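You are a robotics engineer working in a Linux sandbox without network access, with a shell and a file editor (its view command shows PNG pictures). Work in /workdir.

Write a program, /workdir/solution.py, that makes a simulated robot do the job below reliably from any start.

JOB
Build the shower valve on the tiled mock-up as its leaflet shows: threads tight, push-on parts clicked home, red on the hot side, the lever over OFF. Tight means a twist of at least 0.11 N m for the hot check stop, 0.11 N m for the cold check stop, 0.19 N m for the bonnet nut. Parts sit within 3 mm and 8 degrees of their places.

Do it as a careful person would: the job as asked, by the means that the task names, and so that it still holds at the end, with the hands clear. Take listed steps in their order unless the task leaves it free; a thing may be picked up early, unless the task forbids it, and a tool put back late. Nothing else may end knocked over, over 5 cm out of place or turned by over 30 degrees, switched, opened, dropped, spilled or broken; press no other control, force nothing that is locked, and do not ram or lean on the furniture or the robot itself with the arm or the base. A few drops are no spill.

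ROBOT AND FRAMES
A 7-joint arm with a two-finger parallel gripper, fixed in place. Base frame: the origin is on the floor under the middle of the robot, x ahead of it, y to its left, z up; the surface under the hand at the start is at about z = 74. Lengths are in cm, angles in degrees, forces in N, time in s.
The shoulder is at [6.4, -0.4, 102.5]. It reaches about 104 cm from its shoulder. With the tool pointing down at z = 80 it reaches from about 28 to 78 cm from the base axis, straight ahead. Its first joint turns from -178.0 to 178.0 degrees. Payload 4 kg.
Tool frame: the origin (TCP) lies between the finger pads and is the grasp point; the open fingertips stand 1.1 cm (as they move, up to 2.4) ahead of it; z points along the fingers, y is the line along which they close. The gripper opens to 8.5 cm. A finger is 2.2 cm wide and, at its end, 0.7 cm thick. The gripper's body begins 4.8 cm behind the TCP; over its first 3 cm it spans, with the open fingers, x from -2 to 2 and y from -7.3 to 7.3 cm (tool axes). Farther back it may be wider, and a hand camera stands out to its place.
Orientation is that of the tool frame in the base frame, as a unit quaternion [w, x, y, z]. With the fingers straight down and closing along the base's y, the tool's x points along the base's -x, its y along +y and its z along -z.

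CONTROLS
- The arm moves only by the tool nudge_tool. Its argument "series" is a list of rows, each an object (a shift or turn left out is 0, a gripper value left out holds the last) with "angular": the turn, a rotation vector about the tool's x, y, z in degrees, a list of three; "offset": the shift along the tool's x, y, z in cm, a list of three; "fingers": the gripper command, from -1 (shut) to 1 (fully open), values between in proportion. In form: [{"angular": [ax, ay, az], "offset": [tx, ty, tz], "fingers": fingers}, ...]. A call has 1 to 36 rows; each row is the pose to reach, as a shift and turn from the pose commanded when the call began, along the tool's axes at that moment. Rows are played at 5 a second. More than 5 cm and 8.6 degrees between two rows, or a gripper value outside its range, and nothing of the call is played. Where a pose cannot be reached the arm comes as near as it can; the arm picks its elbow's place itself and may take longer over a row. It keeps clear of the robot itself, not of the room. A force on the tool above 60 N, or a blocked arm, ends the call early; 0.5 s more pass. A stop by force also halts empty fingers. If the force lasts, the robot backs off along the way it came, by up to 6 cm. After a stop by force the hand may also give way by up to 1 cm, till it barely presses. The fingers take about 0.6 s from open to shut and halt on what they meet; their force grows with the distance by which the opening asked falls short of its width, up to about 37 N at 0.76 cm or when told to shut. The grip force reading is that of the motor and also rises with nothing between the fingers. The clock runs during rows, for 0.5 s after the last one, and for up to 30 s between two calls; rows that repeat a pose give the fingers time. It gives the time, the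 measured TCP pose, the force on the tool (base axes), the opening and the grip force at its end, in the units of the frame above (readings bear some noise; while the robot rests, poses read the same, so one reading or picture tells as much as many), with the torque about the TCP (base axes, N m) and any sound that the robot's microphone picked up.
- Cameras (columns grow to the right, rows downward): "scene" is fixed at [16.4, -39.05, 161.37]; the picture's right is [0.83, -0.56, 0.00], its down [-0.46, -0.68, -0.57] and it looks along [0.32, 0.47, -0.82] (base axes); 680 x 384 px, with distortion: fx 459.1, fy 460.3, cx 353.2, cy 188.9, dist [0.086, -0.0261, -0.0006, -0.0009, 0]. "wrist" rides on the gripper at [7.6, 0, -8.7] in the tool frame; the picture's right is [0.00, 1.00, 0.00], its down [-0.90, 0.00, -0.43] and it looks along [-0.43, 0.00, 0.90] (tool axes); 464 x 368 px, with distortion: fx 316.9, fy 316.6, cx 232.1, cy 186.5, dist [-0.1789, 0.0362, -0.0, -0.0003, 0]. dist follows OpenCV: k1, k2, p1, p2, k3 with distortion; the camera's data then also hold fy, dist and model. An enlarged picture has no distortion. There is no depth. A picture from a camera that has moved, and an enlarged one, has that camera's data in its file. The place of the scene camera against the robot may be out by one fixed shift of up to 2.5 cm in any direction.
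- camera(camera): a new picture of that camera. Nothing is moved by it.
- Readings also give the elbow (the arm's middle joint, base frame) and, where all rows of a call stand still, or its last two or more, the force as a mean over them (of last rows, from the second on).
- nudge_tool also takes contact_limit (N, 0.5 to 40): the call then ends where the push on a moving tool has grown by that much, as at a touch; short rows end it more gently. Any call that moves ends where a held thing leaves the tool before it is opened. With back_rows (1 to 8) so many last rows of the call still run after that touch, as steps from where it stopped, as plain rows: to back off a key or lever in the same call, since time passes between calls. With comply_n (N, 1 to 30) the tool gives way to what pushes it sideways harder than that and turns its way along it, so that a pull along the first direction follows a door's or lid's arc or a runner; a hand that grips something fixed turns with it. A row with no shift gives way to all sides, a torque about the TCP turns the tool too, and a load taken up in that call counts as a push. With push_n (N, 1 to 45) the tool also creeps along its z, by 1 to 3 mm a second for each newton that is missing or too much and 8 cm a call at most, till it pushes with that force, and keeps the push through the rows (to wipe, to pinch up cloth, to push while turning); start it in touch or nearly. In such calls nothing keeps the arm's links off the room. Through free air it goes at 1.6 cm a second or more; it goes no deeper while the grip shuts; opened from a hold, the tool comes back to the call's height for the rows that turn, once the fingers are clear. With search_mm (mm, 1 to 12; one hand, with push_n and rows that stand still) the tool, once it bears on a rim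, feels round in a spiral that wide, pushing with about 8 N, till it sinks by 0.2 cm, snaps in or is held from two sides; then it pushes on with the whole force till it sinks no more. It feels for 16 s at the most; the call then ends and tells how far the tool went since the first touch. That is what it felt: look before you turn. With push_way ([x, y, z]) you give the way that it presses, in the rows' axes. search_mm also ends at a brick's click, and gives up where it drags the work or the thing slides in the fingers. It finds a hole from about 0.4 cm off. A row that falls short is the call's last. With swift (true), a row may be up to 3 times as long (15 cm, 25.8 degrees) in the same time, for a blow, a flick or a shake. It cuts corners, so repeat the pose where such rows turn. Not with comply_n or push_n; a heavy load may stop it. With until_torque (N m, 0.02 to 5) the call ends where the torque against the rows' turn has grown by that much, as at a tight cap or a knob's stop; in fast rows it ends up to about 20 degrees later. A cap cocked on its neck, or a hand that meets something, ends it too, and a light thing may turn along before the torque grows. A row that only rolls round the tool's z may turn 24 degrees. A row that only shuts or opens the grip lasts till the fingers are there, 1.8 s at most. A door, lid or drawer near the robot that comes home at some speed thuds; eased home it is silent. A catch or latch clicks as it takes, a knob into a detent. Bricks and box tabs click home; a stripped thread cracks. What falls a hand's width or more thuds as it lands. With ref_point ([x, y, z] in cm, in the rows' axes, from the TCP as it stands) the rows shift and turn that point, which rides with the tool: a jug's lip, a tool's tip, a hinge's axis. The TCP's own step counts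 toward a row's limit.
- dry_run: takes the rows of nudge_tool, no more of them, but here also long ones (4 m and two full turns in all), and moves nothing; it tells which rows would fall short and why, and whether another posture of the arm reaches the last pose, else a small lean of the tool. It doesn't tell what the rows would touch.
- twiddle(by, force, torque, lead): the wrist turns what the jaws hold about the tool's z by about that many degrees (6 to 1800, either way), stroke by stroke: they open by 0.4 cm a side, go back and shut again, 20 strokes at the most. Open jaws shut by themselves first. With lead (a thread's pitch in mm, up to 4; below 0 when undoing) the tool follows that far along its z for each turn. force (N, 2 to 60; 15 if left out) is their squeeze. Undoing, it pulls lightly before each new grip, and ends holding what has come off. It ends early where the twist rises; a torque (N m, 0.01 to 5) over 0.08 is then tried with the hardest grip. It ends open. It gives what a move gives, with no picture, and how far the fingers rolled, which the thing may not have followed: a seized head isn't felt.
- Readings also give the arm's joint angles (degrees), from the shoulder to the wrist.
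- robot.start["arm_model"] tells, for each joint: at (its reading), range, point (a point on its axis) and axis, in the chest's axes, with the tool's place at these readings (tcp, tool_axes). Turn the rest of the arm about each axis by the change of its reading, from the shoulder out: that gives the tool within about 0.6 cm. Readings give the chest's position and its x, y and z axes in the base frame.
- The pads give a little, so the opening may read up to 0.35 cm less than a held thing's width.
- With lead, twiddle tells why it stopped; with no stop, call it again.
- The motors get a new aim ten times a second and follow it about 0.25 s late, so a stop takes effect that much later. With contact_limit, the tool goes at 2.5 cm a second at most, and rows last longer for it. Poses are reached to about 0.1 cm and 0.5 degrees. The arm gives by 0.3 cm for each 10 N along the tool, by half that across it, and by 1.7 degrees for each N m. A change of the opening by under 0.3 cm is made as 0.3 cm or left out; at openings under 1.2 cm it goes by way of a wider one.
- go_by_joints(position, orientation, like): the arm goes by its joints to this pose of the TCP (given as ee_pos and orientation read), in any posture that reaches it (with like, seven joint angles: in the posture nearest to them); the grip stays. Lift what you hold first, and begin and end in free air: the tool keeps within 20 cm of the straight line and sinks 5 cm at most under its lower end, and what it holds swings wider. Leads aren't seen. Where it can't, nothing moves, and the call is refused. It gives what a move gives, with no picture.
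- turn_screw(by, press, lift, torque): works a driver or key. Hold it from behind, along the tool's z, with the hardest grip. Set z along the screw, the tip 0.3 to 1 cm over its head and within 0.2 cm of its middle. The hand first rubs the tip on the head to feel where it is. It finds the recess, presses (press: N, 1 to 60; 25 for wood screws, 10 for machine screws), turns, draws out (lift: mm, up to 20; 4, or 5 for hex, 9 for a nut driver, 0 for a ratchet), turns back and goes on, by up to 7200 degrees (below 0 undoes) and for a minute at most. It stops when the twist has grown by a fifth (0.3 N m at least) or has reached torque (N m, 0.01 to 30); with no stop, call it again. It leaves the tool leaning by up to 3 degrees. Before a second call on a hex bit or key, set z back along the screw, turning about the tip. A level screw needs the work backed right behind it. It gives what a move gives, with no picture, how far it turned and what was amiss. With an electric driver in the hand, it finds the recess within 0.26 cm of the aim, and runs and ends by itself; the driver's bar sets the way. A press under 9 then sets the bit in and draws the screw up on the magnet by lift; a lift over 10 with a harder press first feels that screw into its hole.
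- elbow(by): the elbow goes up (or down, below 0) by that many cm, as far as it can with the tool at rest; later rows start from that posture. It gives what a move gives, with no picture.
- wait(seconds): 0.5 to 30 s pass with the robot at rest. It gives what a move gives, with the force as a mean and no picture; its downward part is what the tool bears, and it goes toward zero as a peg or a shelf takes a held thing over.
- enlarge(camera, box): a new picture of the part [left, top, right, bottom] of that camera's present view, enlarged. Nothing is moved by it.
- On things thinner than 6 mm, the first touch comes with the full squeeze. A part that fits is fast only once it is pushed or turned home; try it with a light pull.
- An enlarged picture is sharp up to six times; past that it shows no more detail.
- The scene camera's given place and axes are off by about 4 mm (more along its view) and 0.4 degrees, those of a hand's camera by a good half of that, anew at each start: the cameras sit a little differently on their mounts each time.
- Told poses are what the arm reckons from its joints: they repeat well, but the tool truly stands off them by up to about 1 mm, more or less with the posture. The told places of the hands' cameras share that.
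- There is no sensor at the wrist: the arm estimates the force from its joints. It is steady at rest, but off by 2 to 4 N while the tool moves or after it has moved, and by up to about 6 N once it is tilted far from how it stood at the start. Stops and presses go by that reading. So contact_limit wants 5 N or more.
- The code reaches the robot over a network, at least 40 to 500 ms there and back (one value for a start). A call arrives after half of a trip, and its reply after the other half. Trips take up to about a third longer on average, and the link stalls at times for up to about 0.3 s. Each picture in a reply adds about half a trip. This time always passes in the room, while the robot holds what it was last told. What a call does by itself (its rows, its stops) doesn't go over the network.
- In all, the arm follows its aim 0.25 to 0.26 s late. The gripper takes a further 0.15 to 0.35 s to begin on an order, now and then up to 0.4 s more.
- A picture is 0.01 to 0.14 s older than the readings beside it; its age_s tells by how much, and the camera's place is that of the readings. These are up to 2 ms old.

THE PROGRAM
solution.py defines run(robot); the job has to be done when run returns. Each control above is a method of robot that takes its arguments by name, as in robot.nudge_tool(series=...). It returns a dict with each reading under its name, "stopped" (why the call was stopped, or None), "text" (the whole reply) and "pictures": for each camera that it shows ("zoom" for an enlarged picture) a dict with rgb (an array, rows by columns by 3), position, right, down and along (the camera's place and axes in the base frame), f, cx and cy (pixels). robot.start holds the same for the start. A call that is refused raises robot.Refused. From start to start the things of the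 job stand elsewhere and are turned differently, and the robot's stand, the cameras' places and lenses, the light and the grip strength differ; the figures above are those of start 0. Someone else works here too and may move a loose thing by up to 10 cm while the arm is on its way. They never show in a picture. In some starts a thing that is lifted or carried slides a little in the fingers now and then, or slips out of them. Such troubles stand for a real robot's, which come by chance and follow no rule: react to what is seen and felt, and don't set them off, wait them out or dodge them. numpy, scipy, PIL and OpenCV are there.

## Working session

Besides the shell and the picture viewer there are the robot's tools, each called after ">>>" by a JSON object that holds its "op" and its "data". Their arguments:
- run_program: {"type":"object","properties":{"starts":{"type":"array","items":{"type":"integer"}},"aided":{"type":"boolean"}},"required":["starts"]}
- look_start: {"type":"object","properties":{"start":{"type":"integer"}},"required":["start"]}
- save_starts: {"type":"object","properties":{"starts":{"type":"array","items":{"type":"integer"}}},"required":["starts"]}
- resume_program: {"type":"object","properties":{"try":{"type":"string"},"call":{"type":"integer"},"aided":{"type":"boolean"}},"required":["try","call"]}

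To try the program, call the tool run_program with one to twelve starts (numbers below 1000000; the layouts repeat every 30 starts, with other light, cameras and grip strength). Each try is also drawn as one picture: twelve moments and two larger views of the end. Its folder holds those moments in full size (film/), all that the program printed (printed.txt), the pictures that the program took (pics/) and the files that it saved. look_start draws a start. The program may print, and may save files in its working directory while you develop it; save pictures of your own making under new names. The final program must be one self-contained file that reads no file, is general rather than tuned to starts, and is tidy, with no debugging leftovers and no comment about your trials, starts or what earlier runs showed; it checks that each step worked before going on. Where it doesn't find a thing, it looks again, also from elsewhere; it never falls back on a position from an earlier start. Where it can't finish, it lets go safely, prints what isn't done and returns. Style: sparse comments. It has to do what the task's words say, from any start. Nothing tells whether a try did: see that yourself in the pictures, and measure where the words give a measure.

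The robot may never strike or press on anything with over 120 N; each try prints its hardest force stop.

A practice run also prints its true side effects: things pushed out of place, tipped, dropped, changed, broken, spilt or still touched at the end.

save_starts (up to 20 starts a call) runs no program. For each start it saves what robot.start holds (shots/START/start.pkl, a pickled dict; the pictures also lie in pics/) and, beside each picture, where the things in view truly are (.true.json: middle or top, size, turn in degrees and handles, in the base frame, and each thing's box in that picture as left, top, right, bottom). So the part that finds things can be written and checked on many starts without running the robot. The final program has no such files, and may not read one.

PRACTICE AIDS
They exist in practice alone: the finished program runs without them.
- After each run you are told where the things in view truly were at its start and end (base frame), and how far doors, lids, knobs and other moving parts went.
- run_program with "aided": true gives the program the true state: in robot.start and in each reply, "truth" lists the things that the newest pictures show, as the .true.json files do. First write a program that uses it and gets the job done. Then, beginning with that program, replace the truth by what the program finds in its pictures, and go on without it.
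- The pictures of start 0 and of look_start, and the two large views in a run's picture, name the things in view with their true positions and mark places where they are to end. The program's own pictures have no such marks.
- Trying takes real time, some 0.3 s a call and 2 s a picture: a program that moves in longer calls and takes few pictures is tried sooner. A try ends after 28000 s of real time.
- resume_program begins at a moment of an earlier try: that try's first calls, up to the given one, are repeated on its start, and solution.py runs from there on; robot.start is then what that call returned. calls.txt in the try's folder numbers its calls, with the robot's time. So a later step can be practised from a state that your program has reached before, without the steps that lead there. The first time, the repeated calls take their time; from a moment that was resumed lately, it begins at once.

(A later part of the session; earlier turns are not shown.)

```bash
cd /workdir && cat src/c_view.py src/cc_find.py
```

```text
# ---------------------------------------------------------------- pictures

class View:
    """A picture and the place it was taken from. Camera axes are the columns right, down, along."""

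    def __init__(self, picture):
        self.rgb = picture["rgb"].astype(np.float32)
        self.told = np.array(picture["position"]), np.column_stack([picture[k] for k in ("right", "down", "along")])
        self.origin, self.axes = self.told
        self.f = np.array([picture["f"], picture.get("fy", picture["f"])])
        self.middle = np.array([picture["cx"], picture["cy"]]) - 0.5
        self.dist = np.array(picture.get("dist", np.zeros(5)), float)
        self.size = np.array(self.rgb.shape[1::-1])
        self.log = np.log(self.rgb + 12)
        self.fields = {}

    def mount(self, shift, error):
        """Corrects the told place by a shift in base axes and an error (move, turn) in the camera's axes."""
        origin, axes = self.told
        self.origin = origin - shift + axes @ error[:3]
        self.axes = axes @ turn(error[3:], 1)
        R = axes @ LENS_AXES.T
        self.tool = origin - shift - R @ LENS, R
        return self

    def project(self, points):
        local = (points - self.origin) @ self.axes
        xy = local[..., :2] / np.maximum(local[..., 2:], 0.1)
        if self.dist.any():
            k1, k2, p1, p2, _ = self.dist
            x, y = xy[..., 0], xy[..., 1]
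            r2 = np.minimum(x * x + y * y, 1.5)
            skew = np.stack([2 * p1 * x * y + p2 * (r2 + 2 * x * x), p1 * (r2 + 2 * y * y) + 2 * p2 * x * y], -1)
            xy = xy * (1 + k1 * r2 + k2 * r2 * r2)[..., None] + np.clip(skew, -0.01, 0.01)
        return xy * self.f + self.middle

    def on_plane(self, uv, z):
        xy = (np.asarray(uv, float) - self.middle) / self.f
        xy = cv2.undistortPoints(xy.reshape(-1, 1, 2), np.eye(3), self.dist).reshape(xy.shape)
        rays = xy @ self.axes[:, :2].T + self.axes[:, 2]
        return self.origin + rays * (z - self.origin[2]) / rays[..., 2:]

    def inside(self, uv, border=2):
        return ((uv > border) & (uv < self.size - 1 - border)).all(-1)

    def pixel(self, p):
        """The size of a pixel at that point."""
        return (p - self.origin) @ self.axes[:, 2] / self.f[0]

    def normals(self, points, tangents):
        uv = self.project(points)
        along = unit(self.project(points + 0.02 * tangents) - uv)
        return uv, along[..., ::-1] * [1, -1]

    def shows(self, points):
        """Which points are in the picture and neither behind the fingers nor behind the mock-up."""
        x, y, z = np.moveaxis((points - self.tool[0]) @ self.tool[1] - LENS, -1, 0)
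        seen = self.inside(self.project(points))
        for face in (1.3, 0, -1.3):
            share = (LENS[0] - face) / np.maximum(-x, 1e-6)
            out, back = abs(y * share) - self.opening / 2, fingertip(self.opening) - LENS[2] - z * share
            seen &= ~((share < 1) & (back > -0.2) & (out > -0.1) & (out < 1.1 + 0.5 * back))
        share = (TILE - points[..., 2:]) / (self.origin[2] - points[..., 2:])
        return seen & ((share[..., 0] < 0.05) | (plan_gaps(points + share * (self.origin - points), self.mockup)[..., 0] > 0))

    def field(self, sigma):
        sigma = round(max(sigma, 0.8), 1)
        if sigma not in self.fields:
            self.fields[sigma] = edge_field(self.rgb, sigma)
        return self.fields[sigma]


def sample(image, uv):
    uv = np.asarray(uv, np.float32)
    flat = uv.reshape(-1, 2)
    flat = np.resize(flat, (len(flat) // 256 + 1, 256, 2))
    values = cv2.remap(image, flat, None, cv2.INTER_LINEAR, borderMode=cv2.BORDER_REPLICATE)
    return values.reshape(-1, *image.shape[2:])[:uv.size // 2].reshape(uv.shape[:-1] + image.shape[2:])


def blur(image, sigma):
    return cv2.GaussianBlur(image, (0, 0), sigma)


def peak(values, steps):
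    """The place and height of each row's highest value, between the steps."""
    i = np.clip(values.argmax(1), 1, len(steps) - 2)
    a, b, c = (values[np.arange(len(values)), i + k] for k in (-1, 0, 1))
    shift = np.clip((a - c) / np.minimum(2 * (a - 2 * b + c), -1e-9), -1, 1)
    return steps[i] + shift * (steps[1] - steps[0]), np.where(b >= np.maximum(a, c), b, 0)


def spot_mockup(view):
    """The rough place and turn of the tiled top, and how well it matches."""
    cell, corner = 0.5, np.array([-20.0, -100.0])
    grid = np.stack(np.meshgrid(np.arange(260), np.arange(400), indexing="ij"), -1) * cell + corner
    uv = view.project(np.dstack([grid, np.full(grid.shape[:2], TILE)]))
    red, green, blue = np.moveaxis(sample(view.log, uv) * view.inside(uv)[..., None], -1, 0)
    teal = np.clip((green - red) / 0.07, 0, 1) * np.clip((green - blue) / 0.04 + 3, 0, 1)
    x, y = np.mgrid[-36:37, -36:37] * cell
    best = (-1.0,)
    for yaw in range(0, 180, 3):
        c, s, _ = heading(yaw)
        u, v = abs(x * c + y * s), abs(y * c - x * s)
        slot, far = (u < SLOT_U) & (v < SLOT_V), np.maximum(u, v)
        tile, rim = (far < TILE_HALF) & ~slot, (far > TILE_HALF) & (far < TILE_HALF + 2)
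        kernel = tile / tile.sum() - 0.4 * slot / slot.sum() - 0.4 * rim / rim.sum()
        score = cv2.filter2D(teal, -1, kernel.astype(np.float32))
        best = max(best, (float(score.max()), int(score.argmax()), yaw))
    score, index, yaw = best
    middle = at_height(grid.reshape(-1, 2)[index], TILE)
    labels = middle + np.outer([LABEL_V, -LABEL_V], heading(yaw + 90))
    hot, cold = sample(blur(view.log[..., 0] - view.log[..., 2], 0.5 / view.pixel(middle)), view.project(labels))
    return score * (abs(hot - cold) > 0.25), middle, yaw if hot > cold else yaw - 180


def find_label(view, middle, yaw, side):
    """Where the HOT (side 1) or the COLD (side -1) label lies in the picture; None if it is not seen whole."""
    u, v = heading(yaw), heading(yaw + 90)
    place = at_height(middle, TILE + 0.03) + side * LABEL_V * v
    steps = np.arange(-70, 71) * 0.05
    grid = place + steps[:, None, None] * u + steps[:, None] * v
    ink = sample(view.rgb[..., 1 - side] - view.rgb[..., 1], view.project(grid))
    inside, around = (cv2.boxFilter(ink, -1, size) for size in ((61, 29), (65, 45)))
    i, j = np.add(np.unravel_index((inside - around)[35:-35, 25:-25].argmax(), (71, 91)), (35, 25))
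    place = grid[i, j]
    if not view.shows(place + np.array([a * u + b * v for a in (-1.2, 1.2) for b in (-2, 2)])).all():
        return None
    ink, steps = blur(view.rgb[..., 1 - side] - view.rgb[..., 1], 0.8), np.linspace(-0.4, 0.4, 41)
    for across, along, half, length in [(u, v, 0.7, 1.2), (v, u, 1.5, 0.45)] * 2:
        line = place + np.linspace(-length, length, 15)[:, None] * along
        sides = np.array([sample(ink, view.project(line + s * (half + steps[:, None, None]) * across)).mean(1) for s in (1, -1)])
        offsets, falls = peak(-np.gradient(ndimage.gaussian_filter1d(sides, 25 * view.pixel(place)), axis=1), steps)
        if falls.min() <= 0 or abs(offsets.mean()) > 0.12 or np.ptp(sides, axis=1).min() < 25:
            return None
        place = place + across * (offsets[0] - offsets[1]) / 2
    return view.project(place)


def fit_mockup(views, middle, yaw):
    """Fits the mock-up's place and the hand camera's mounting error to the labels as seen from several sides."""
    shift = np.median([v.mount(np.zeros(3), np.zeros(6)).tool[0] - v.reading for v in views], axis=0)

    def misfit(x, found):
        rows = [(view.mount(shift, x[3:]).on_plane(uv, TILE + 0.03) - side * LABEL_V * heading(x[2] + 90))[:2] - x[:2]
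                for view, side, uv in found]
        return np.concatenate(rows + [x[3:] * 0.1])

    x = np.r_[middle[:2], yaw, np.zeros(6)]
    for scale in (0.3, 0.1):
        found = [(view, side, find_label(view.mount(shift, x[3:]), x, x[2], side)) for view in views for side in (1, -1)]
        found = [row for row in found if row[2] is not None]
        fit = least_squares(misfit, x, args=(found,), loss="cauchy", f_scale=scale)
        x = fit.x
    print("DBG fit", x.round(2), len(found), np.sqrt(np.mean(fit.fun[:-6] ** 2)).round(3))
    if (abs(fit.fun[:-6]) < 0.1).sum() < 14:
        raise Trouble("the labels do not fit their pictures")
    return at_height(x, TILE), x[2], shift, x[3:]


# ---------------------------------------------------------------- finding parts

def edge_field(image, sigma):
    """Each pixel's edge as its doubled angle, of length 1 where it stands clear of the grain; also the grain."""
    smooth = blur(image, sigma)
    gx, gy = (cv2.Sobel(smooth, -1, *order) / 8 for order in ((1, 0), (0, 1)))
    xx, yy, xy = (np.einsum("ijk,ijk->ij", a, b) for a, b in ((gx, gx), (gy, gy), (gx, gy)))
    grain = 2.2 * math.sqrt(np.median(xx + yy)) + 0.3 / sigma
    return np.dstack([xx - yy, 2 * xy]) / (xx + yy + grain ** 2)[..., None], smooth, grain


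def doubled(normals):
    x, y = normals[..., 0], normals[..., 1]
    return np.stack([x * x - y * y, 2 * x * y], -1)


def likeness(log, tile, paints):
    red, green, blue = np.moveaxis(log - tile, -1, 0)
    table = np.array(list(PAINTS.values()), np.float32)[paints]
    off = (np.stack([red - green, green - blue, green], -1) - table[..., :3]) / table[..., 3:]
    return 1 / (1 + (off * off).sum(-1) ** 2)


def visible(view, part, floor=0.0):
    """What the view shows of the part above the floor, and which share of its edges that is."""
    edges, tangents, patches, paints = part.seen_from(view.origin)
    e, c = (view.shows(points) & (points[:, 2] > floor) for points in (edges, patches))
    return edges[e], tangents[e], patches[c], paints[c], e.sum() / max((edges[:, 2] > floor).sum(), 1)


def agreement(view, edges, tangents, patches, paints, sigma):
    """How well edges and paint agree with the picture; the points may be stacks of several poses."""
    uv, normals = view.normals(edges, tangents)
    lines = (sample(view.field(sigma)[0], uv) * doubled(normals)).sum(-1).mean(-1)
    if len(paints) < 4:
        return lines
    paint = likeness(sample(view.log, view.project(patches)), view.tile, paints).mean(-1)
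    return lines * np.minimum(0.2 + 1.2 * paint, 1)


def pull_to_edges(view, part, frame, ranges, floor):
    """Moves the part along and about the frame's axes that have a range, till its edges lie on those seen."""
    free, total = np.flatnonzero(ranges), np.zeros(6)
    pixel = view.pixel(part.middle)
    for reach in np.geomspace(0.4, max(0.08, 1.5 * pixel), 5):
        edges, tangents, *_ = visible(view, part, floor)
        if len(edges) < 12:
            break
        _, smooth, grain = view.field(min(reach / 8, 0.04) / pixel)
        uv, normals = view.normals(edges, tangents)
        steps = np.linspace(-reach, reach, 33)
        across = np.gradient(sample(smooth, uv[:, None] + steps[:, None] / pixel * normals[:, None]), steps / pixel, axis=1)
        slope = np.linalg.norm(across, axis=-1)
        crest = (slope >= np.roll(slope, 1, 1)) & (slope >= np.roll(slope, -1, 1)) & (abs(steps) < reach)
        merit = crest * slope / (slope + 2 * grain) * np.exp(-(steps / reach) ** 2 * 1.5)
        offsets, height = peak(slope * (abs(np.arange(33) - merit.argmax(1)[:, None]) <= 1), steps)
        trust = height ** 2 / (height ** 2 + 4 * grain ** 2)
        moves = [np.broadcast_to(axis, edges.shape) for axis in frame.T]
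        moves += [np.cross(np.radians(axis), edges - part.middle) for axis in frame.T]
        effect = np.column_stack([((view.project(edges + 0.01 * moves[k]) - uv) * normals).sum(1) for k in free]) * pixel * 100
        prior, step = (0.1 / np.asarray(ranges, float)[free]) ** 2, np.zeros(6)
        for _ in range(5):
            weights = trust / (1 + ((effect @ step[free] - offsets) / (reach / 3)) ** 2)
            step[free] = np.linalg.solve(effect.T * weights @ effect + np.diag(prior),
                                         effect.T @ (weights * offsets) - prior * total[free])
        total += step
        part = part.shifted(frame @ step[:3], frame @ step[3:])
    *seen, share = visible(view, part, floor)
    part.score = float(agreement(view, *seen, 0.025 / pixel)) * min(share / 0.75, 1) if len(seen[0]) >= 12 else 0.0
    return part


def match(view, part, ranges, frame=np.eye(3), floor=0.0, starts=2):
    """The best fit of the part within these ranges of shift and turn."""
    edges, tangents, patches, paints, _ = visible(view, part, floor)
    if len(edges) < 12:
        return Part(part.kind, part.p, part.R)
    spread = np.asarray(ranges) / np.repeat([0.12, min(20 / part.kind.span, 5)], 3)
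    count = int(np.clip(np.prod(np.maximum(spread, 1)), 20, 2500))
    tries = (qmc.Halton(6, seed=0).random(count) * 2 - 1) * ranges
    moves, spins = tries[:, :3] @ frame.T, tries[:, 3:] @ frame.T
    turns = Rotation.from_rotvec(spins, degrees=True).as_matrix().transpose(0, 2, 1)
    edges, patches = ((points - part.middle) @ turns + (part.middle + moves)[:, None] for points in (edges, patches))
    merits = agreement(view, edges, tangents @ turns, patches, paints, 0.09 / view.pixel(part.middle))
    seeds = [part]
    for _ in range(starts):
        best = merits.argmax()
        seeds.append(part.shifted(moves[best], spins[best]))
        merits[np.linalg.norm(edges - edges[best], axis=-1).mean(1) < 0.4] = -1
    return max((pull_to_edges(view, seed, frame, ranges, floor) for seed in seeds), key=lambda fit: fit.score)


def match_resting(view, part, reach, starts=2):
    turns = part.kind.keyed or abs(part.axis[2]) < 0.9
    return match(view, part, (reach, reach, 0, 0, 0, turns * min(20 * reach, 25)), starts=starts)


def sightings(view, kind, rest, level, allowed, count=2):
    """The likeliest places in the whole picture for a part that rests in this way, each fitted."""
    cell = 0.2
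    edges, tangents, patches, paints = kind.resting(rest, np.zeros(3), 0, level).seen_from(1000 * UP)
    z = np.median(edges[:, 2])
    corners = view.on_plane(np.array([[0, 0], [1, 0], [0, 1], [1, 1]]) * view.size, z)[:, :2]
    middle = view.on_plane(view.middle, z)[:2]
    low, high = np.maximum(corners.min(0), middle - 36), np.minimum(corners.max(0), middle + 36)
    x, y = np.meshgrid(np.arange(low[0], high[0], cell), np.arange(low[1], high[1], cell))
    grid = np.dstack([x, y, np.full(x.shape, z)])
    shown = view.shows(grid)
    plan = sample(blur(view.rgb, 0.3 * cell / view.pixel(at_height(middle, z))), view.project(grid))
    lines = blur(edge_field(plan, 0.7)[0], 0.8) * shown[..., None]
    layers = [*np.moveaxis(lines, -1, 0)] + [likeness(np.log(plan + 12), view.tile, k) * shown for k in np.unique(paints)]
    border = int(kind.span / cell) + 1
    layers = [np.pad(layer, border).astype(np.float32) for layer in layers]

    def gather(points, indices, weights):
        total = np.zeros(x.shape, np.float32)
        for (column, row), k, weight in zip((points[:, :2] / cell).round().astype(int) + border, indices, weights):
            total += np.float32(weight) * layers[k][row:row + x.shape[0], column:column + x.shape[1]]
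        return total / max(len(points), 1)

    yaws = np.arange(0, 360, 12 if kind.span > 8 else 20) if kind.keyed or rest[0] % 180 else [0]
    scores = []
    for yaw in yaws:
        R, some = turn(UP, yaw), np.linspace(0, len(edges) - 1, min(len(edges), 90)).astype(int)
        weights = -doubled(tangents[some] @ R.T)
        score = sum(gather(edges[some] @ R.T, [k] * len(some), weights[:, k]) for k in (0, 1))
        paint = gather(patches @ R.T, 2 + np.searchsorted(np.unique(paints), paints), np.ones(len(paints)))
        scores.append((score + 0.15) * (0.1 + paint if len(paints) else 1))
    best, turned = np.max(scores, axis=0) * allowed(grid), np.argmax(scores, axis=0)
    found = []
    for _ in range(count):
        index = np.unravel_index(best.argmax(), best.shape)
        if best[index] > 0.1:
            found.append(match_resting(view, kind.resting(rest, grid[index], yaws[turned[index]], level), 0.5, 1))
            found[-1].dense = best[index]  # DBG
        best[np.linalg.norm(grid - grid[index], axis=-1) < 2] = 0
    return found


def find_leaflet(views, middle, yaw):
    """The middle of the leaflet's lower edge and the way it leans back; None if it is not seen."""
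    slope = unit([LEAFLET_RUN, 0, LEAFLET_RISE])
    foot = [((0.2, v, 0.3), (-0.6, v, 0)) for v in np.linspace(-20, 20, 30)]
    sides = [(s * slope + (0, side * (LEAFLET_HALF - 0.4), 0), s * slope + (0, side * (LEAFLET_HALF + 0.6), 0))
             for s in np.linspace(1, 10, 10) for side in (1, -1)]
    pairs = np.array(foot + sides)
    u, v = np.meshgrid(np.arange(TILE_HALF, 28, 0.3), np.arange(-10, 14, 0.5))
    places = at_height(middle, BENCH) + np.outer(u, heading(yaw)) + np.outer(v, heading(yaw + 90))
    best = (0.0, None)
    for turned in yaw + np.arange(-8, 8.1, 1.5):
        points = places[:, None, None] + pairs @ turn(UP, turned).T
        steps = []
        for view in views:
            uv = view.project(points)
            blue = sample(view.log[..., 2], uv)
            steps.append(np.clip(blue[..., 0] - blue[..., 1], 0, 0.3) * view.inside(uv).all(-1))
        scores = np.max(steps, axis=0).mean(1)
        if scores.max() > max(best[0], 0.15):
            best = scores.max(), (places[scores.argmax()], turned)
    print("DBG leaflet", round(float(best[0]), 2), best[1] and (best[1][0] + heading(best[1][1]) * 9.65).round(1), best[1] and round(best[1][1] - 90, 1))
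    return best[1]
```

```bash
cd /workdir && cat src/d_arm.py src/e_site.py
```

```text
# ---------------------------------------------------------------- the arm

def hand_balls(width):
    """Balls (x, y, z, radius) in the tool frame that stand for the hand; the first twelve are the fingertips."""
    tip, half = fingertip(width), width / 2
    ends = [(x, s * (half + y), tip, 0) for s in (1, -1) for x in (-1.1, 0, 1.1) for y in (0, 0.75)]
    outline = [(0.8, half + 0.4, tip - 1.2, 0.3), (0.7, half + 1.0, tip - 1.4, 0.4), (0.7, half + 1.1, tip - 2.4, 0.5),
               (0.7, half + 1.2, tip - 3.5, 0.7), (1.0, half + 1.5, tip - 5, 1.0), (1.0, 3.9 + 0.28 * width, -5.2, 1.0),
               (0.8, 5.4 + 0.1 * width, -7.2, 1.1), (0.8, 5.0, -9.5, 1.4)]
    links = [(sx * x, sy * y, z, r) for x, y, z, r in outline for sx in (1, -1) for sy in (1, -1)]
    body = [(0, y, -6.8, 2) for y in (-2, 0, 2)] + [(0, 0, z, 4) for z in (-10, -13)]
    wrist = [(0, 0, z, 4.8) for z in (-17, -22, -27, -32)]
    fittings = [(8.3, 0, -10.4, 2), (5.5, 0, -12, 1.3), (6, 2.5, -16.5, 2.5), (6, -2.5, -16.5, 2.5), (-4.3, 0, -11, 2.2)]
    return np.array(ends + links + body + wrist + fittings, float)


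def moved(balls, p, R):
    return np.column_stack([balls[:, :3] @ R.T + p, balls[:, 3]])


def block(middle, yaw, half_u, half_v, radius, top):
    """Something in the way, as a rounded box that stands on the bench."""
    return [middle[0], middle[1], *heading(yaw)[:2], half_u, half_v, radius, top]


def plan_gaps(points, blocks):
    x, y, c, s, half_u, half_v, radius, _ = blocks.T
    dx, dy = points[..., 0, None] - x, points[..., 1, None] - y
    u, v = abs(dx * c + dy * s) - half_u, abs(dy * c - dx * s) - half_v
    return np.hypot(np.maximum(u, 0), np.maximum(v, 0)) + np.minimum(np.maximum(u, v), 0) - radius


def clearances(balls, blocks):
    """The least gap to each block."""
    side, over = plan_gaps(balls, blocks), balls[:, 2, None] - blocks[:, 7]
    gaps = np.hypot(np.maximum(side, 0), np.maximum(over, 0)) + np.minimum(np.maximum(side, over), 0)
    return (gaps - balls[:, 3, None]).min(0)


def lift_needed(balls, blocks, margin):
    """How far the balls have to rise to keep this margin to everything."""
    side, room = np.maximum(plan_gaps(balls, blocks), 0), balls[:, 3, None] + margin
    tops = np.where(side < room, blocks[:, 7] + np.sqrt(np.maximum(room ** 2 - side ** 2, 0)), 0)
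    return (np.maximum(tops.max(1), BENCH + room[:, 0]) - balls[:, 2]).max()


class Arm:
    def __init__(self, robot):
        self.robot, self.reply = robot, robot.start
        self.reach = Reach(robot.start)
        self.p, self.R = self.measured()
        self.shift, self.error = np.zeros(3), np.zeros(6)
        self.load = None
        self.held_width = 0.0
        self.sounds = ""
        self.tile, self.mockup = np.zeros(3), np.array([block(np.zeros(2), 0, 0, 0, 0, 0)])
        self.lens = View(robot.start["pictures"]["wrist"])

    @property
    def width(self):
        return min(max(self.reply["gripper_width"], 0), 8.5)

    def measured(self):
        w, *xyz = self.reply["orientation"]
        return np.array(self.reply["ee_pos"]), Rotation.from_quat([*xyz, w]).as_matrix()

    def call(self, name, **arguments):
        try:
            self.reply = getattr(self.robot, name)(**arguments)
        except self.robot.Refused as refusal:
            raise Trouble(f"{name} was refused: {refusal}") from refusal
        self.sounds += " ".join(line for line in self.reply["text"].splitlines() if line.startswith("heard"))
        log_call(self, name, arguments)  # DBG
        if self.reply["stopped"] or name == "twiddle" or "push_n" in arguments or "out of reach" in self.reply["text"]:
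            self.p, self.R = self.measured()
        if self.load is not None and ("left the tool" in str(self.reply["stopped"]) or self.width < self.held_width - 0.7):
            self.load = None
            raise Dropped("the part slipped out of the fingers")
        return self.reply

    def play(self, poses, **options):
        """Runs through the poses; tells whether a touch that was asked for ended it."""
        while poses:
            count = min(len(poses), 36)
            turns = [rotvec(self.R.T @ R) for _, R in poses[:count]]
            count = next((i + 1 for i, w in enumerate(turns) if np.linalg.norm(w) > 150), count)
            rows = [{"offset": (self.R.T @ (p - self.p)).tolist(), "angular": w.tolist()}
                    for (p, _), w in zip(poses[:count], turns)]
            before = self.p, self.R
            self.p, self.R = poses[count - 1]
            try:
                reply = self.call("nudge_tool", series=rows, **options)
            except Trouble as trouble:
                if not isinstance(trouble, Dropped):
                    self.p, self.R = before
                raise
            if reply["stopped"]:
                if "contact_limit" in options and "as much as was asked" in reply["stopped"]:
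                    return True
                raise Trouble(reply["stopped"])
            if np.linalg.norm(self.measured()[0] - poses[count - 1][0]) > 1:
                self.p, self.R = self.measured()
                raise Trouble("the arm fell short of its aim")
            poses = poses[count:]
        return False

    def line(self, p, R=None, step=2.5, rest=0, **options):
        R = self.R if R is None else R
        w = rotvec(R @ self.R.T)
        count = max(1, math.ceil(max(np.linalg.norm(p - self.p) / step, np.linalg.norm(w) / 7)))
        poses = [(self.p + s * (p - self.p), turn(w, s) @ self.R) for s in np.arange(1, count + 1) / count]
        return self.play(poses + poses[-1:] * rest, **options)

    def touch(self, p, step=0.4, force=7):
        return self.line(p, step=step, contact_limit=force)

    def settle(self, p, R):
        """Goes to a pose close by and takes out what the arm misses it by."""
        self.line(p, R, step=1, rest=1)
        for _ in range(2):
            self.p, self.R = self.measured()
            if np.linalg.norm((self.p - p)[:2]) < 0.05 and np.linalg.norm(rotvec(self.R.T @ R)) < 0.4:
                break
            self.line(p, R, rest=1)

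    def fingers(self, width):
        self.call("nudge_tool", series=[{"fingers": float(np.clip(width / 4.25 - 1, -1, 1))}])

    def release(self, width):
        self.load = None
        self.fingers(width)

    def balls(self):
        hand = hand_balls(self.width)
        return hand if self.load is None else np.vstack([hand, np.pad(self.load.hull, ((0, 0), (0, 1)))])

    def route(self, start, goal, blocks, margin):
        """Poses round the shoulder from start to goal, lifted over what is in the way; None if out of reach."""
        reach, balls = self.reach, self.balls()
        ends = np.array([[reach.azimuth(p), reach.radius(p), p[2], *hand_angles(R)] for p, R in (start, goal)])
        ends[:, 3] = wrap(ends[:, 3] - ends[:, 0])
        if start[0] is self.p:
            ends[0, 3] += 360 * round((self.reply["joint angles"][6] - ends[0, 3]) / 360)
        span = abs(ends[1] - ends[0])
        count = 2 + int(max(np.linalg.norm(goal[0] - start[0]) / 2, (span[0] + span[3:].sum()) / 7))
        poses, lifts = [], []
        for azimuth, radius, z, roll, tilt, bank in np.linspace(*ends, count):
            poses.append((at_height(reach.shoulder + radius * heading(azimuth), z), hand_axes(azimuth + roll, tilt, bank)))
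            lifts.append(max(0, lift_needed(moved(balls, *poses[-1]), blocks, margin)))
        index = np.arange(count)
        lifts = (np.array(lifts) - 1.5 * np.maximum(abs(index - index[:, None]) - 2, 0)).max(1)
        poses = [(p + UP * lift, R) for (p, R), lift in zip(poses, lifts)]
        if min(reach.room(*pose) for pose in poses[1:]) < min(-3, reach.room(*start) - 3):
            return None
        return poses + [goal]

    def travel(self, p, R, blocks, margin=2.0):
        here, goal = (self.p, self.R), (p, R)
        poses = self.route(here, goal, blocks, margin)
        for radius, z in itertools.product((50, 42), (max(p[2], self.p[2]), 96)):
            if poses is None:
                azimuth = (self.reach.azimuth(p) + self.reach.azimuth(self.p)) / 2
                via = at_height(self.reach.shoulder + radius * heading(azimuth), z), hand_axes(azimuth)
                first, second = self.route(here, via, blocks, margin), self.route(via, goal, blocks, margin)
                poses = first and second and first[:-1] + second
        if poses is None:
            raise Trouble("there is no way there")
        self.play(resampled([here] + poses, 3 if self.load is None else 1.8) + [goal])
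        if abs(self.reply["joint angles"][2]) > 25:
            self.call("elbow", by=30)

    def untangle(self):
        """Brings the arm into the posture that the plans count on."""
        wanted = self.reach.joints(self.p, self.R)
        if abs(wanted[0] - self.reply["joint angles"][0]) > 90:
            self.call("go_by_joints", position=self.reply["ee_pos"], orientation=self.reply["orientation"], like=wanted.tolist())
            self.p, self.R = self.measured()

    def look(self, p=None, size=None):
        """A picture of the hand camera: all of it, or enlarged to show this size round a point."""
        if p is None:
            picture = self.robot.camera(camera="wrist")["pictures"]["wrist"]
        else:
            self.lens.origin, self.lens.axes = self.p + self.R @ LENS, self.R @ LENS_AXES
            half = self.lens.size * np.clip(size / self.lens.pixel(p) / self.lens.size[1], 1 / 6, 1) / 2
            middle = np.clip(self.lens.project(p), half, self.lens.size - half)
            box = np.r_[middle - half, middle + half].round().astype(int).tolist()
            picture = self.robot.enlarge(camera="wrist", box=box)["pictures"]["zoom"]
        view = View(picture).mount(self.shift, self.error)
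        view.reading, view.opening, view.tile, view.mockup = self.measured()[0], self.width, self.tile, self.mockup
        log_view(self, view, picture)  # DBG
        return view


def resampled(poses, step):
    """The same way in even steps that a row may take."""
    turns = [rotvec(b[1] @ a[1].T) for a, b in zip(poses, poses[1:])]
    lengths = [max(np.linalg.norm(b[0] - a[0]) / step, np.linalg.norm(w) / 7.5, 1e-6)
               for a, b, w in zip(poses, poses[1:], turns)]
    marks = np.r_[0, np.cumsum(lengths)]
    rows = []
    for mark in np.linspace(0, marks[-1], math.ceil(marks[-1]) + 1)[1:]:
        i = min(np.searchsorted(marks, mark) - 1, len(turns) - 1)
        share = (mark - marks[i]) / lengths[i]
        rows.append((poses[i][0] + share * (poses[i + 1][0] - poses[i][0]), turn(turns[i], share) @ poses[i][1]))
    return rows


def camera_pose(target, distance, yaw, tilt):
    """The hand's pose from which the camera looks straight at the target."""
    R = hand_axes(yaw, tilt)
    return target - R @ (LENS + LENS_AXES[:, 2] * distance), R


# ---------------------------------------------------------------- the bench and plans on it

class Site:
    """What is known of the bench. The mock-up's axes: u toward the leaflet, v toward HOT."""

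    def __init__(self, middle, yaw):
        self.middle, self.yaw = middle, yaw
        self.leaflet = None
        self.loose, self.built = {}, {}

    def at(self, u, v, z=BENCH):
        return at_height(self.middle + u * heading(self.yaw) + v * heading(self.yaw + 90), z)

    def seat(self, kind, foot):
        return Part(kind, self.at(0, kind.side, TILE + foot), turn(UP, self.yaw + 180))

    @property
    def mockup(self):
        return np.array([block(self.middle, self.yaw, TILE_HALF, TILE_HALF, 0, TILE)])

    def blocks(self, but=None):
        foot, yaw = self.leaflet or (self.at(TILE_HALF + 2, 0), self.yaw)
        half = LEAFLET_HALF + (1.5 if self.leaflet else 8)
        rows = [block(foot + heading(yaw) * LEAFLET_RUN * (1 + share) / 2, yaw, LEAFLET_RUN * (1 - share) / 2 + 0.3, half, 0,
                      BENCH + LEAFLET_RISE * (share + 1 / 20)) for share in np.arange(20) / 20]
        rows += [*self.mockup, block(self.middle, self.yaw, 1, TILE_HALF + 2.2, 0, TILE - 1.5),
                 block(self.middle, 0, 0, 0, 2.1, TILE + 1.2), block(self.at(0, AREA_HOT + 30), self.yaw, 25, 30, 0, BENCH + 10)]
        parts = [part for part in (*self.loose.values(), *self.built.values()) if part.kind is not but]
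        return np.vstack([rows] + [part.blocks for part in parts])

    def levels(self):
        plate = self.built.get(PLATE) or self.loose.get(PLATE)
        return [BENCH, TILE] + ([plate.p[2] + 2.0] if plate else [])

    def open_at(self, level, but):
        """A test for the places where a part could rest at this level."""
        blocks = self.blocks(but)
        higher, under = blocks[blocks[:, 7] > level + 0.3], blocks[abs(blocks[:, 7] - level) <= 0.3]

        def test(points):
            coarse = points[::3, ::3]
            free = (plan_gaps(coarse, higher) > 0).all(-1) & ((level == BENCH) | (plan_gaps(coarse, under) < 0).any(-1))
            return free.repeat(3, 0).repeat(3, 1)[:points.shape[0], :points.shape[1]]

        return test


def strain(reach, p, R, balls, blocks, margin=1.2):
    """How awkward a pose of the hand is; infinite where it is out of reach or hits something."""
    room = reach.room(p, R)
    if room < 0:
        return math.inf
    balls = moved(balls, p, R)
    gaps = clearances(balls, blocks)
    if gaps.min() < 0.08 or (balls[:, 2] - balls[:, 3]).min() < BENCH + 0.1:
        return math.inf
    roll = wrap(hand_angles(R)[0] - reach.azimuth(p))
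    return 0.004 * max(25 - room, 0) ** 2 + 2 * (np.maximum(1 - gaps / margin, 0) ** 2).sum() + 0.002 * abs(roll)


def lean_cost(tilt):
    """Leaning costs more with the camera on the low side."""
    return abs(tilt) / 30 + (tilt / (80 if tilt > 0 else 50)) ** 2


def vantage(reach, site, target, distance, along=None):
    """A pose of the open hand from which the camera sees the target: from above, or slanting along a way."""
    blocks, balls, poses = site.blocks(), hand_balls(8.5), []
    for yaw, tilt, extra in itertools.product(range(0, 360, 20), (-10, 0, 12, 25, 38, 50, 62), (0, 6)):
        p, R = camera_pose(target, distance + extra, site.yaw + yaw, tilt)
        sight = R @ LENS_AXES[:, 2]
        line = np.pad(target - np.outer(np.linspace(3, distance, 20), sight), ((0, 0), (0, 1)))
        hidden = target[2] < TILE and clearances(line, site.mockup).min() < 1.5
        slant = math.degrees(math.acos(min(-sight[2], 1)))
        wish = abs(slant - 15) / 25 if along is None else 5 * abs(abs(sight @ along) - 0.6)
        poses.append((wish + 3 * hidden + extra / 10, p, R))
    best = (math.inf,)
    for cost, p, R in sorted(poses, key=lambda pose: pose[0]):
        if cost < best[0]:
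            best = min(best, (cost + strain(reach, p, R, balls, blocks, 3), p, R), key=lambda pose: pose[0])
    if len(best) == 1:
        raise Trouble("there is no place to look from")
    return best[1:]


@dataclass
class Grasp:
    p: np.ndarray
    R: np.ndarray
    held: Part       # in the hand's axes
    width: float
    opening: float
    away: np.ndarray  # the way out


def hold(line, width, opening, limits):
    """Where in the hand the middle of a line to be gripped lies best, and how good that is.

    The fingertips stay beyond each limit, a plane given by its normal and its level from that middle.
    """
    tip = fingertip(width)
    across, depth = (a.ravel() for a in np.meshgrid(np.linspace(-1.2, 1.2, 25), np.arange(-0.9, 1.6, 0.05)))
    places = np.column_stack([across, 0 * across, tip - depth])
    points = places[:, None] + np.linspace(-0.5, 0.5, 21)[:, None] * line
    length = ((abs(points[..., 0]) < 1.05) & (points[..., 2] < tip - 0.05)).mean(1) * np.linalg.norm(line)
    tips = np.vstack([hand_balls(w)[:12, :3] for w in (width, opening)])
    free = length > 0.25
    for normal, level in limits:
        free &= (tips @ normal).min() - places @ normal >= level
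    merit = np.where(free, np.minimum(length, 1.7) - 0.2 * abs(across) + 0.05 * depth, -math.inf)
    return places[merit.argmax()], merit.max()


def grasps(part, limit):
    """Ways to take the part that keep the fingertips beyond a plane in its axes, with their costs, the cheapest first."""
    kind, lying, rows = part.kind, abs(part.axis[2]) < 0.9, []
    grips = [(*grip, False) for grip in kind.grips]
    if lying and kind.height < 6 and not kind.keyed and limit[0][2] < 0.5:
        grips.append((0, kind.height, kind.height, True))
    banks = (0, 8, -8, 15, -15, 22, -22, 28, -28) if lying or kind.keyed else (0,)
    tilts = (0, 8, -8, 16, -16, 24, -24, 32, -32, 40, -40, 48, -48, 55, 62)
    for (rank, (low, high, width, ends)), tilt, bank, spare in itertools.product(enumerate(grips), tilts, banks, (1.5, 0.7)):
        middle, known = part.p + part.axis * (low + high) / 2, {}
        for yaw in bearing(part.axis) + 90 * ends + np.array([0, 180]) if lying else range(0, 360, 10):
            R, level = hand_axes(yaw, tilt, bank), hand_axes(yaw, tilt)
            axes = level.T @ part.squared_to(level).R
            key = yaw if lying else 0
            if key not in known:
                line = axes[:, 0] * kind.radius if ends else axes[:, 2] * (high - low)
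                limits = [(R[2], part.hull[:, 2].min() + 0.2 - middle[2]), (axes @ limit[0], limit[1] - limit[0][2] * (low + high) / 2)]
                known[key] = hold(line, width, width + spare, limits)
            place, merit = known[key]
            if merit > -math.inf and not (ends and bank):
                held = Part(kind, place - axes[:, 2] * (low + high) / 2, axes)
                cost = lean_cost(tilt) + abs(bank) / 8 + rank + (spare < 1) + 2 - merit
                rows.append((cost, Grasp(middle - R @ place, R, held, width, width + spare, R @ level[2])))
    return sorted(rows, key=lambda row: row[0])


def hand_for(held, goal):
    R = goal.R @ held.R.T
    return goal.p - R @ held.p, R


def setting(reach, site, held, width, rest):
    """The best goal for the held part, on its seat or, with a rest, on a free spot of the bench: its cost and the goal."""
    kind = held.kind
    blocks, balls, best = site.blocks(kind), hand_balls(width + 0.8), (math.inf, None)
    if rest:
        spots = np.array([site.at(u, v) for u in range(-26, 9, 3) for v in range(-38, 33, 3)])
        gaps = np.minimum(plan_gaps(spots, blocks).min(1) - kind.span / 2, 7)
        costs = [abs(reach.radius(spot) - 56) / 8 + np.linalg.norm(spot - site.middle) / 20 for spot in spots] - gaps
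        goals = [kind.resting(rest, spots[i], 0, BENCH) for i in np.argsort(costs)[:4] if gaps[i] > 1]
    else:
        goals = [site.seat(kind, kind.entry)]
    for goal, spin in itertools.product(goals, [0] if kind.keyed and not rest else range(0, 360, 15)):
        goal = goal.shifted(0, UP * spin)
        p, R = hand_for(held, goal)
        if abs(R[2, 1]) < 0.1 and R[2, 2] < 0.05 and reach.room(p + UP * 7, R) > 0:
            radial = abs(goal.axis @ heading(reach.azimuth(goal.p)))
            cost = strain(reach, p, R, balls, blocks) + lean_cost(hand_angles(R)[1]) + 3 * radial
            best = min(best, (cost, goal), key=lambda row: row[0])
    return best


def plan_move(reach, site, part):
    """How to take the part, and how to set it down on the bench first where it cannot go straight to its seat."""
    kind, upright, lying = part.kind, (0, 0), (90, 0)
    blocks = np.vstack([site.blocks(kind), *(row for body in kind.bodies[1:] for row in body.blocks(part.p, part.R))])
    ways = [None, upright] if part.axis[2] > 0.7 else [None, upright, lying] if part.axis[2] > -0.7 else [lying]
    best = (math.inf,)
    for rank, rest in enumerate(ways):
        resting, known = rest and kind.resting(rest, np.zeros(3), 0, 0), {}
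        if best[0] < 7 * rank:
            break
        for cost, grasp in grasps(part, (resting.R[2], 0.2 - resting.p[2]) if rest else (UP, kind.floor)):
            cost += 7 * rank
            if cost < best[0] and reach.room(grasp.p + 4 * grasp.away, grasp.R) > 0:
                cost += strain(reach, grasp.p, grasp.R, np.vstack([hand_balls(grasp.opening), hand_balls(grasp.width)]), blocks)
                if cost < best[0]:
                    key = tuple(np.r_[grasp.held.R.ravel(), grasp.held.p].round(1))
                    if key not in known:
                        known[key] = setting(reach, site, grasp.held, grasp.width, rest)[0]
                    best = min(best, (cost + known[key], grasp, rest), key=lambda row: row[0])
    if len(best) == 1:
        raise Trouble("the hand cannot take it where it lies")
    return best[1:]
```

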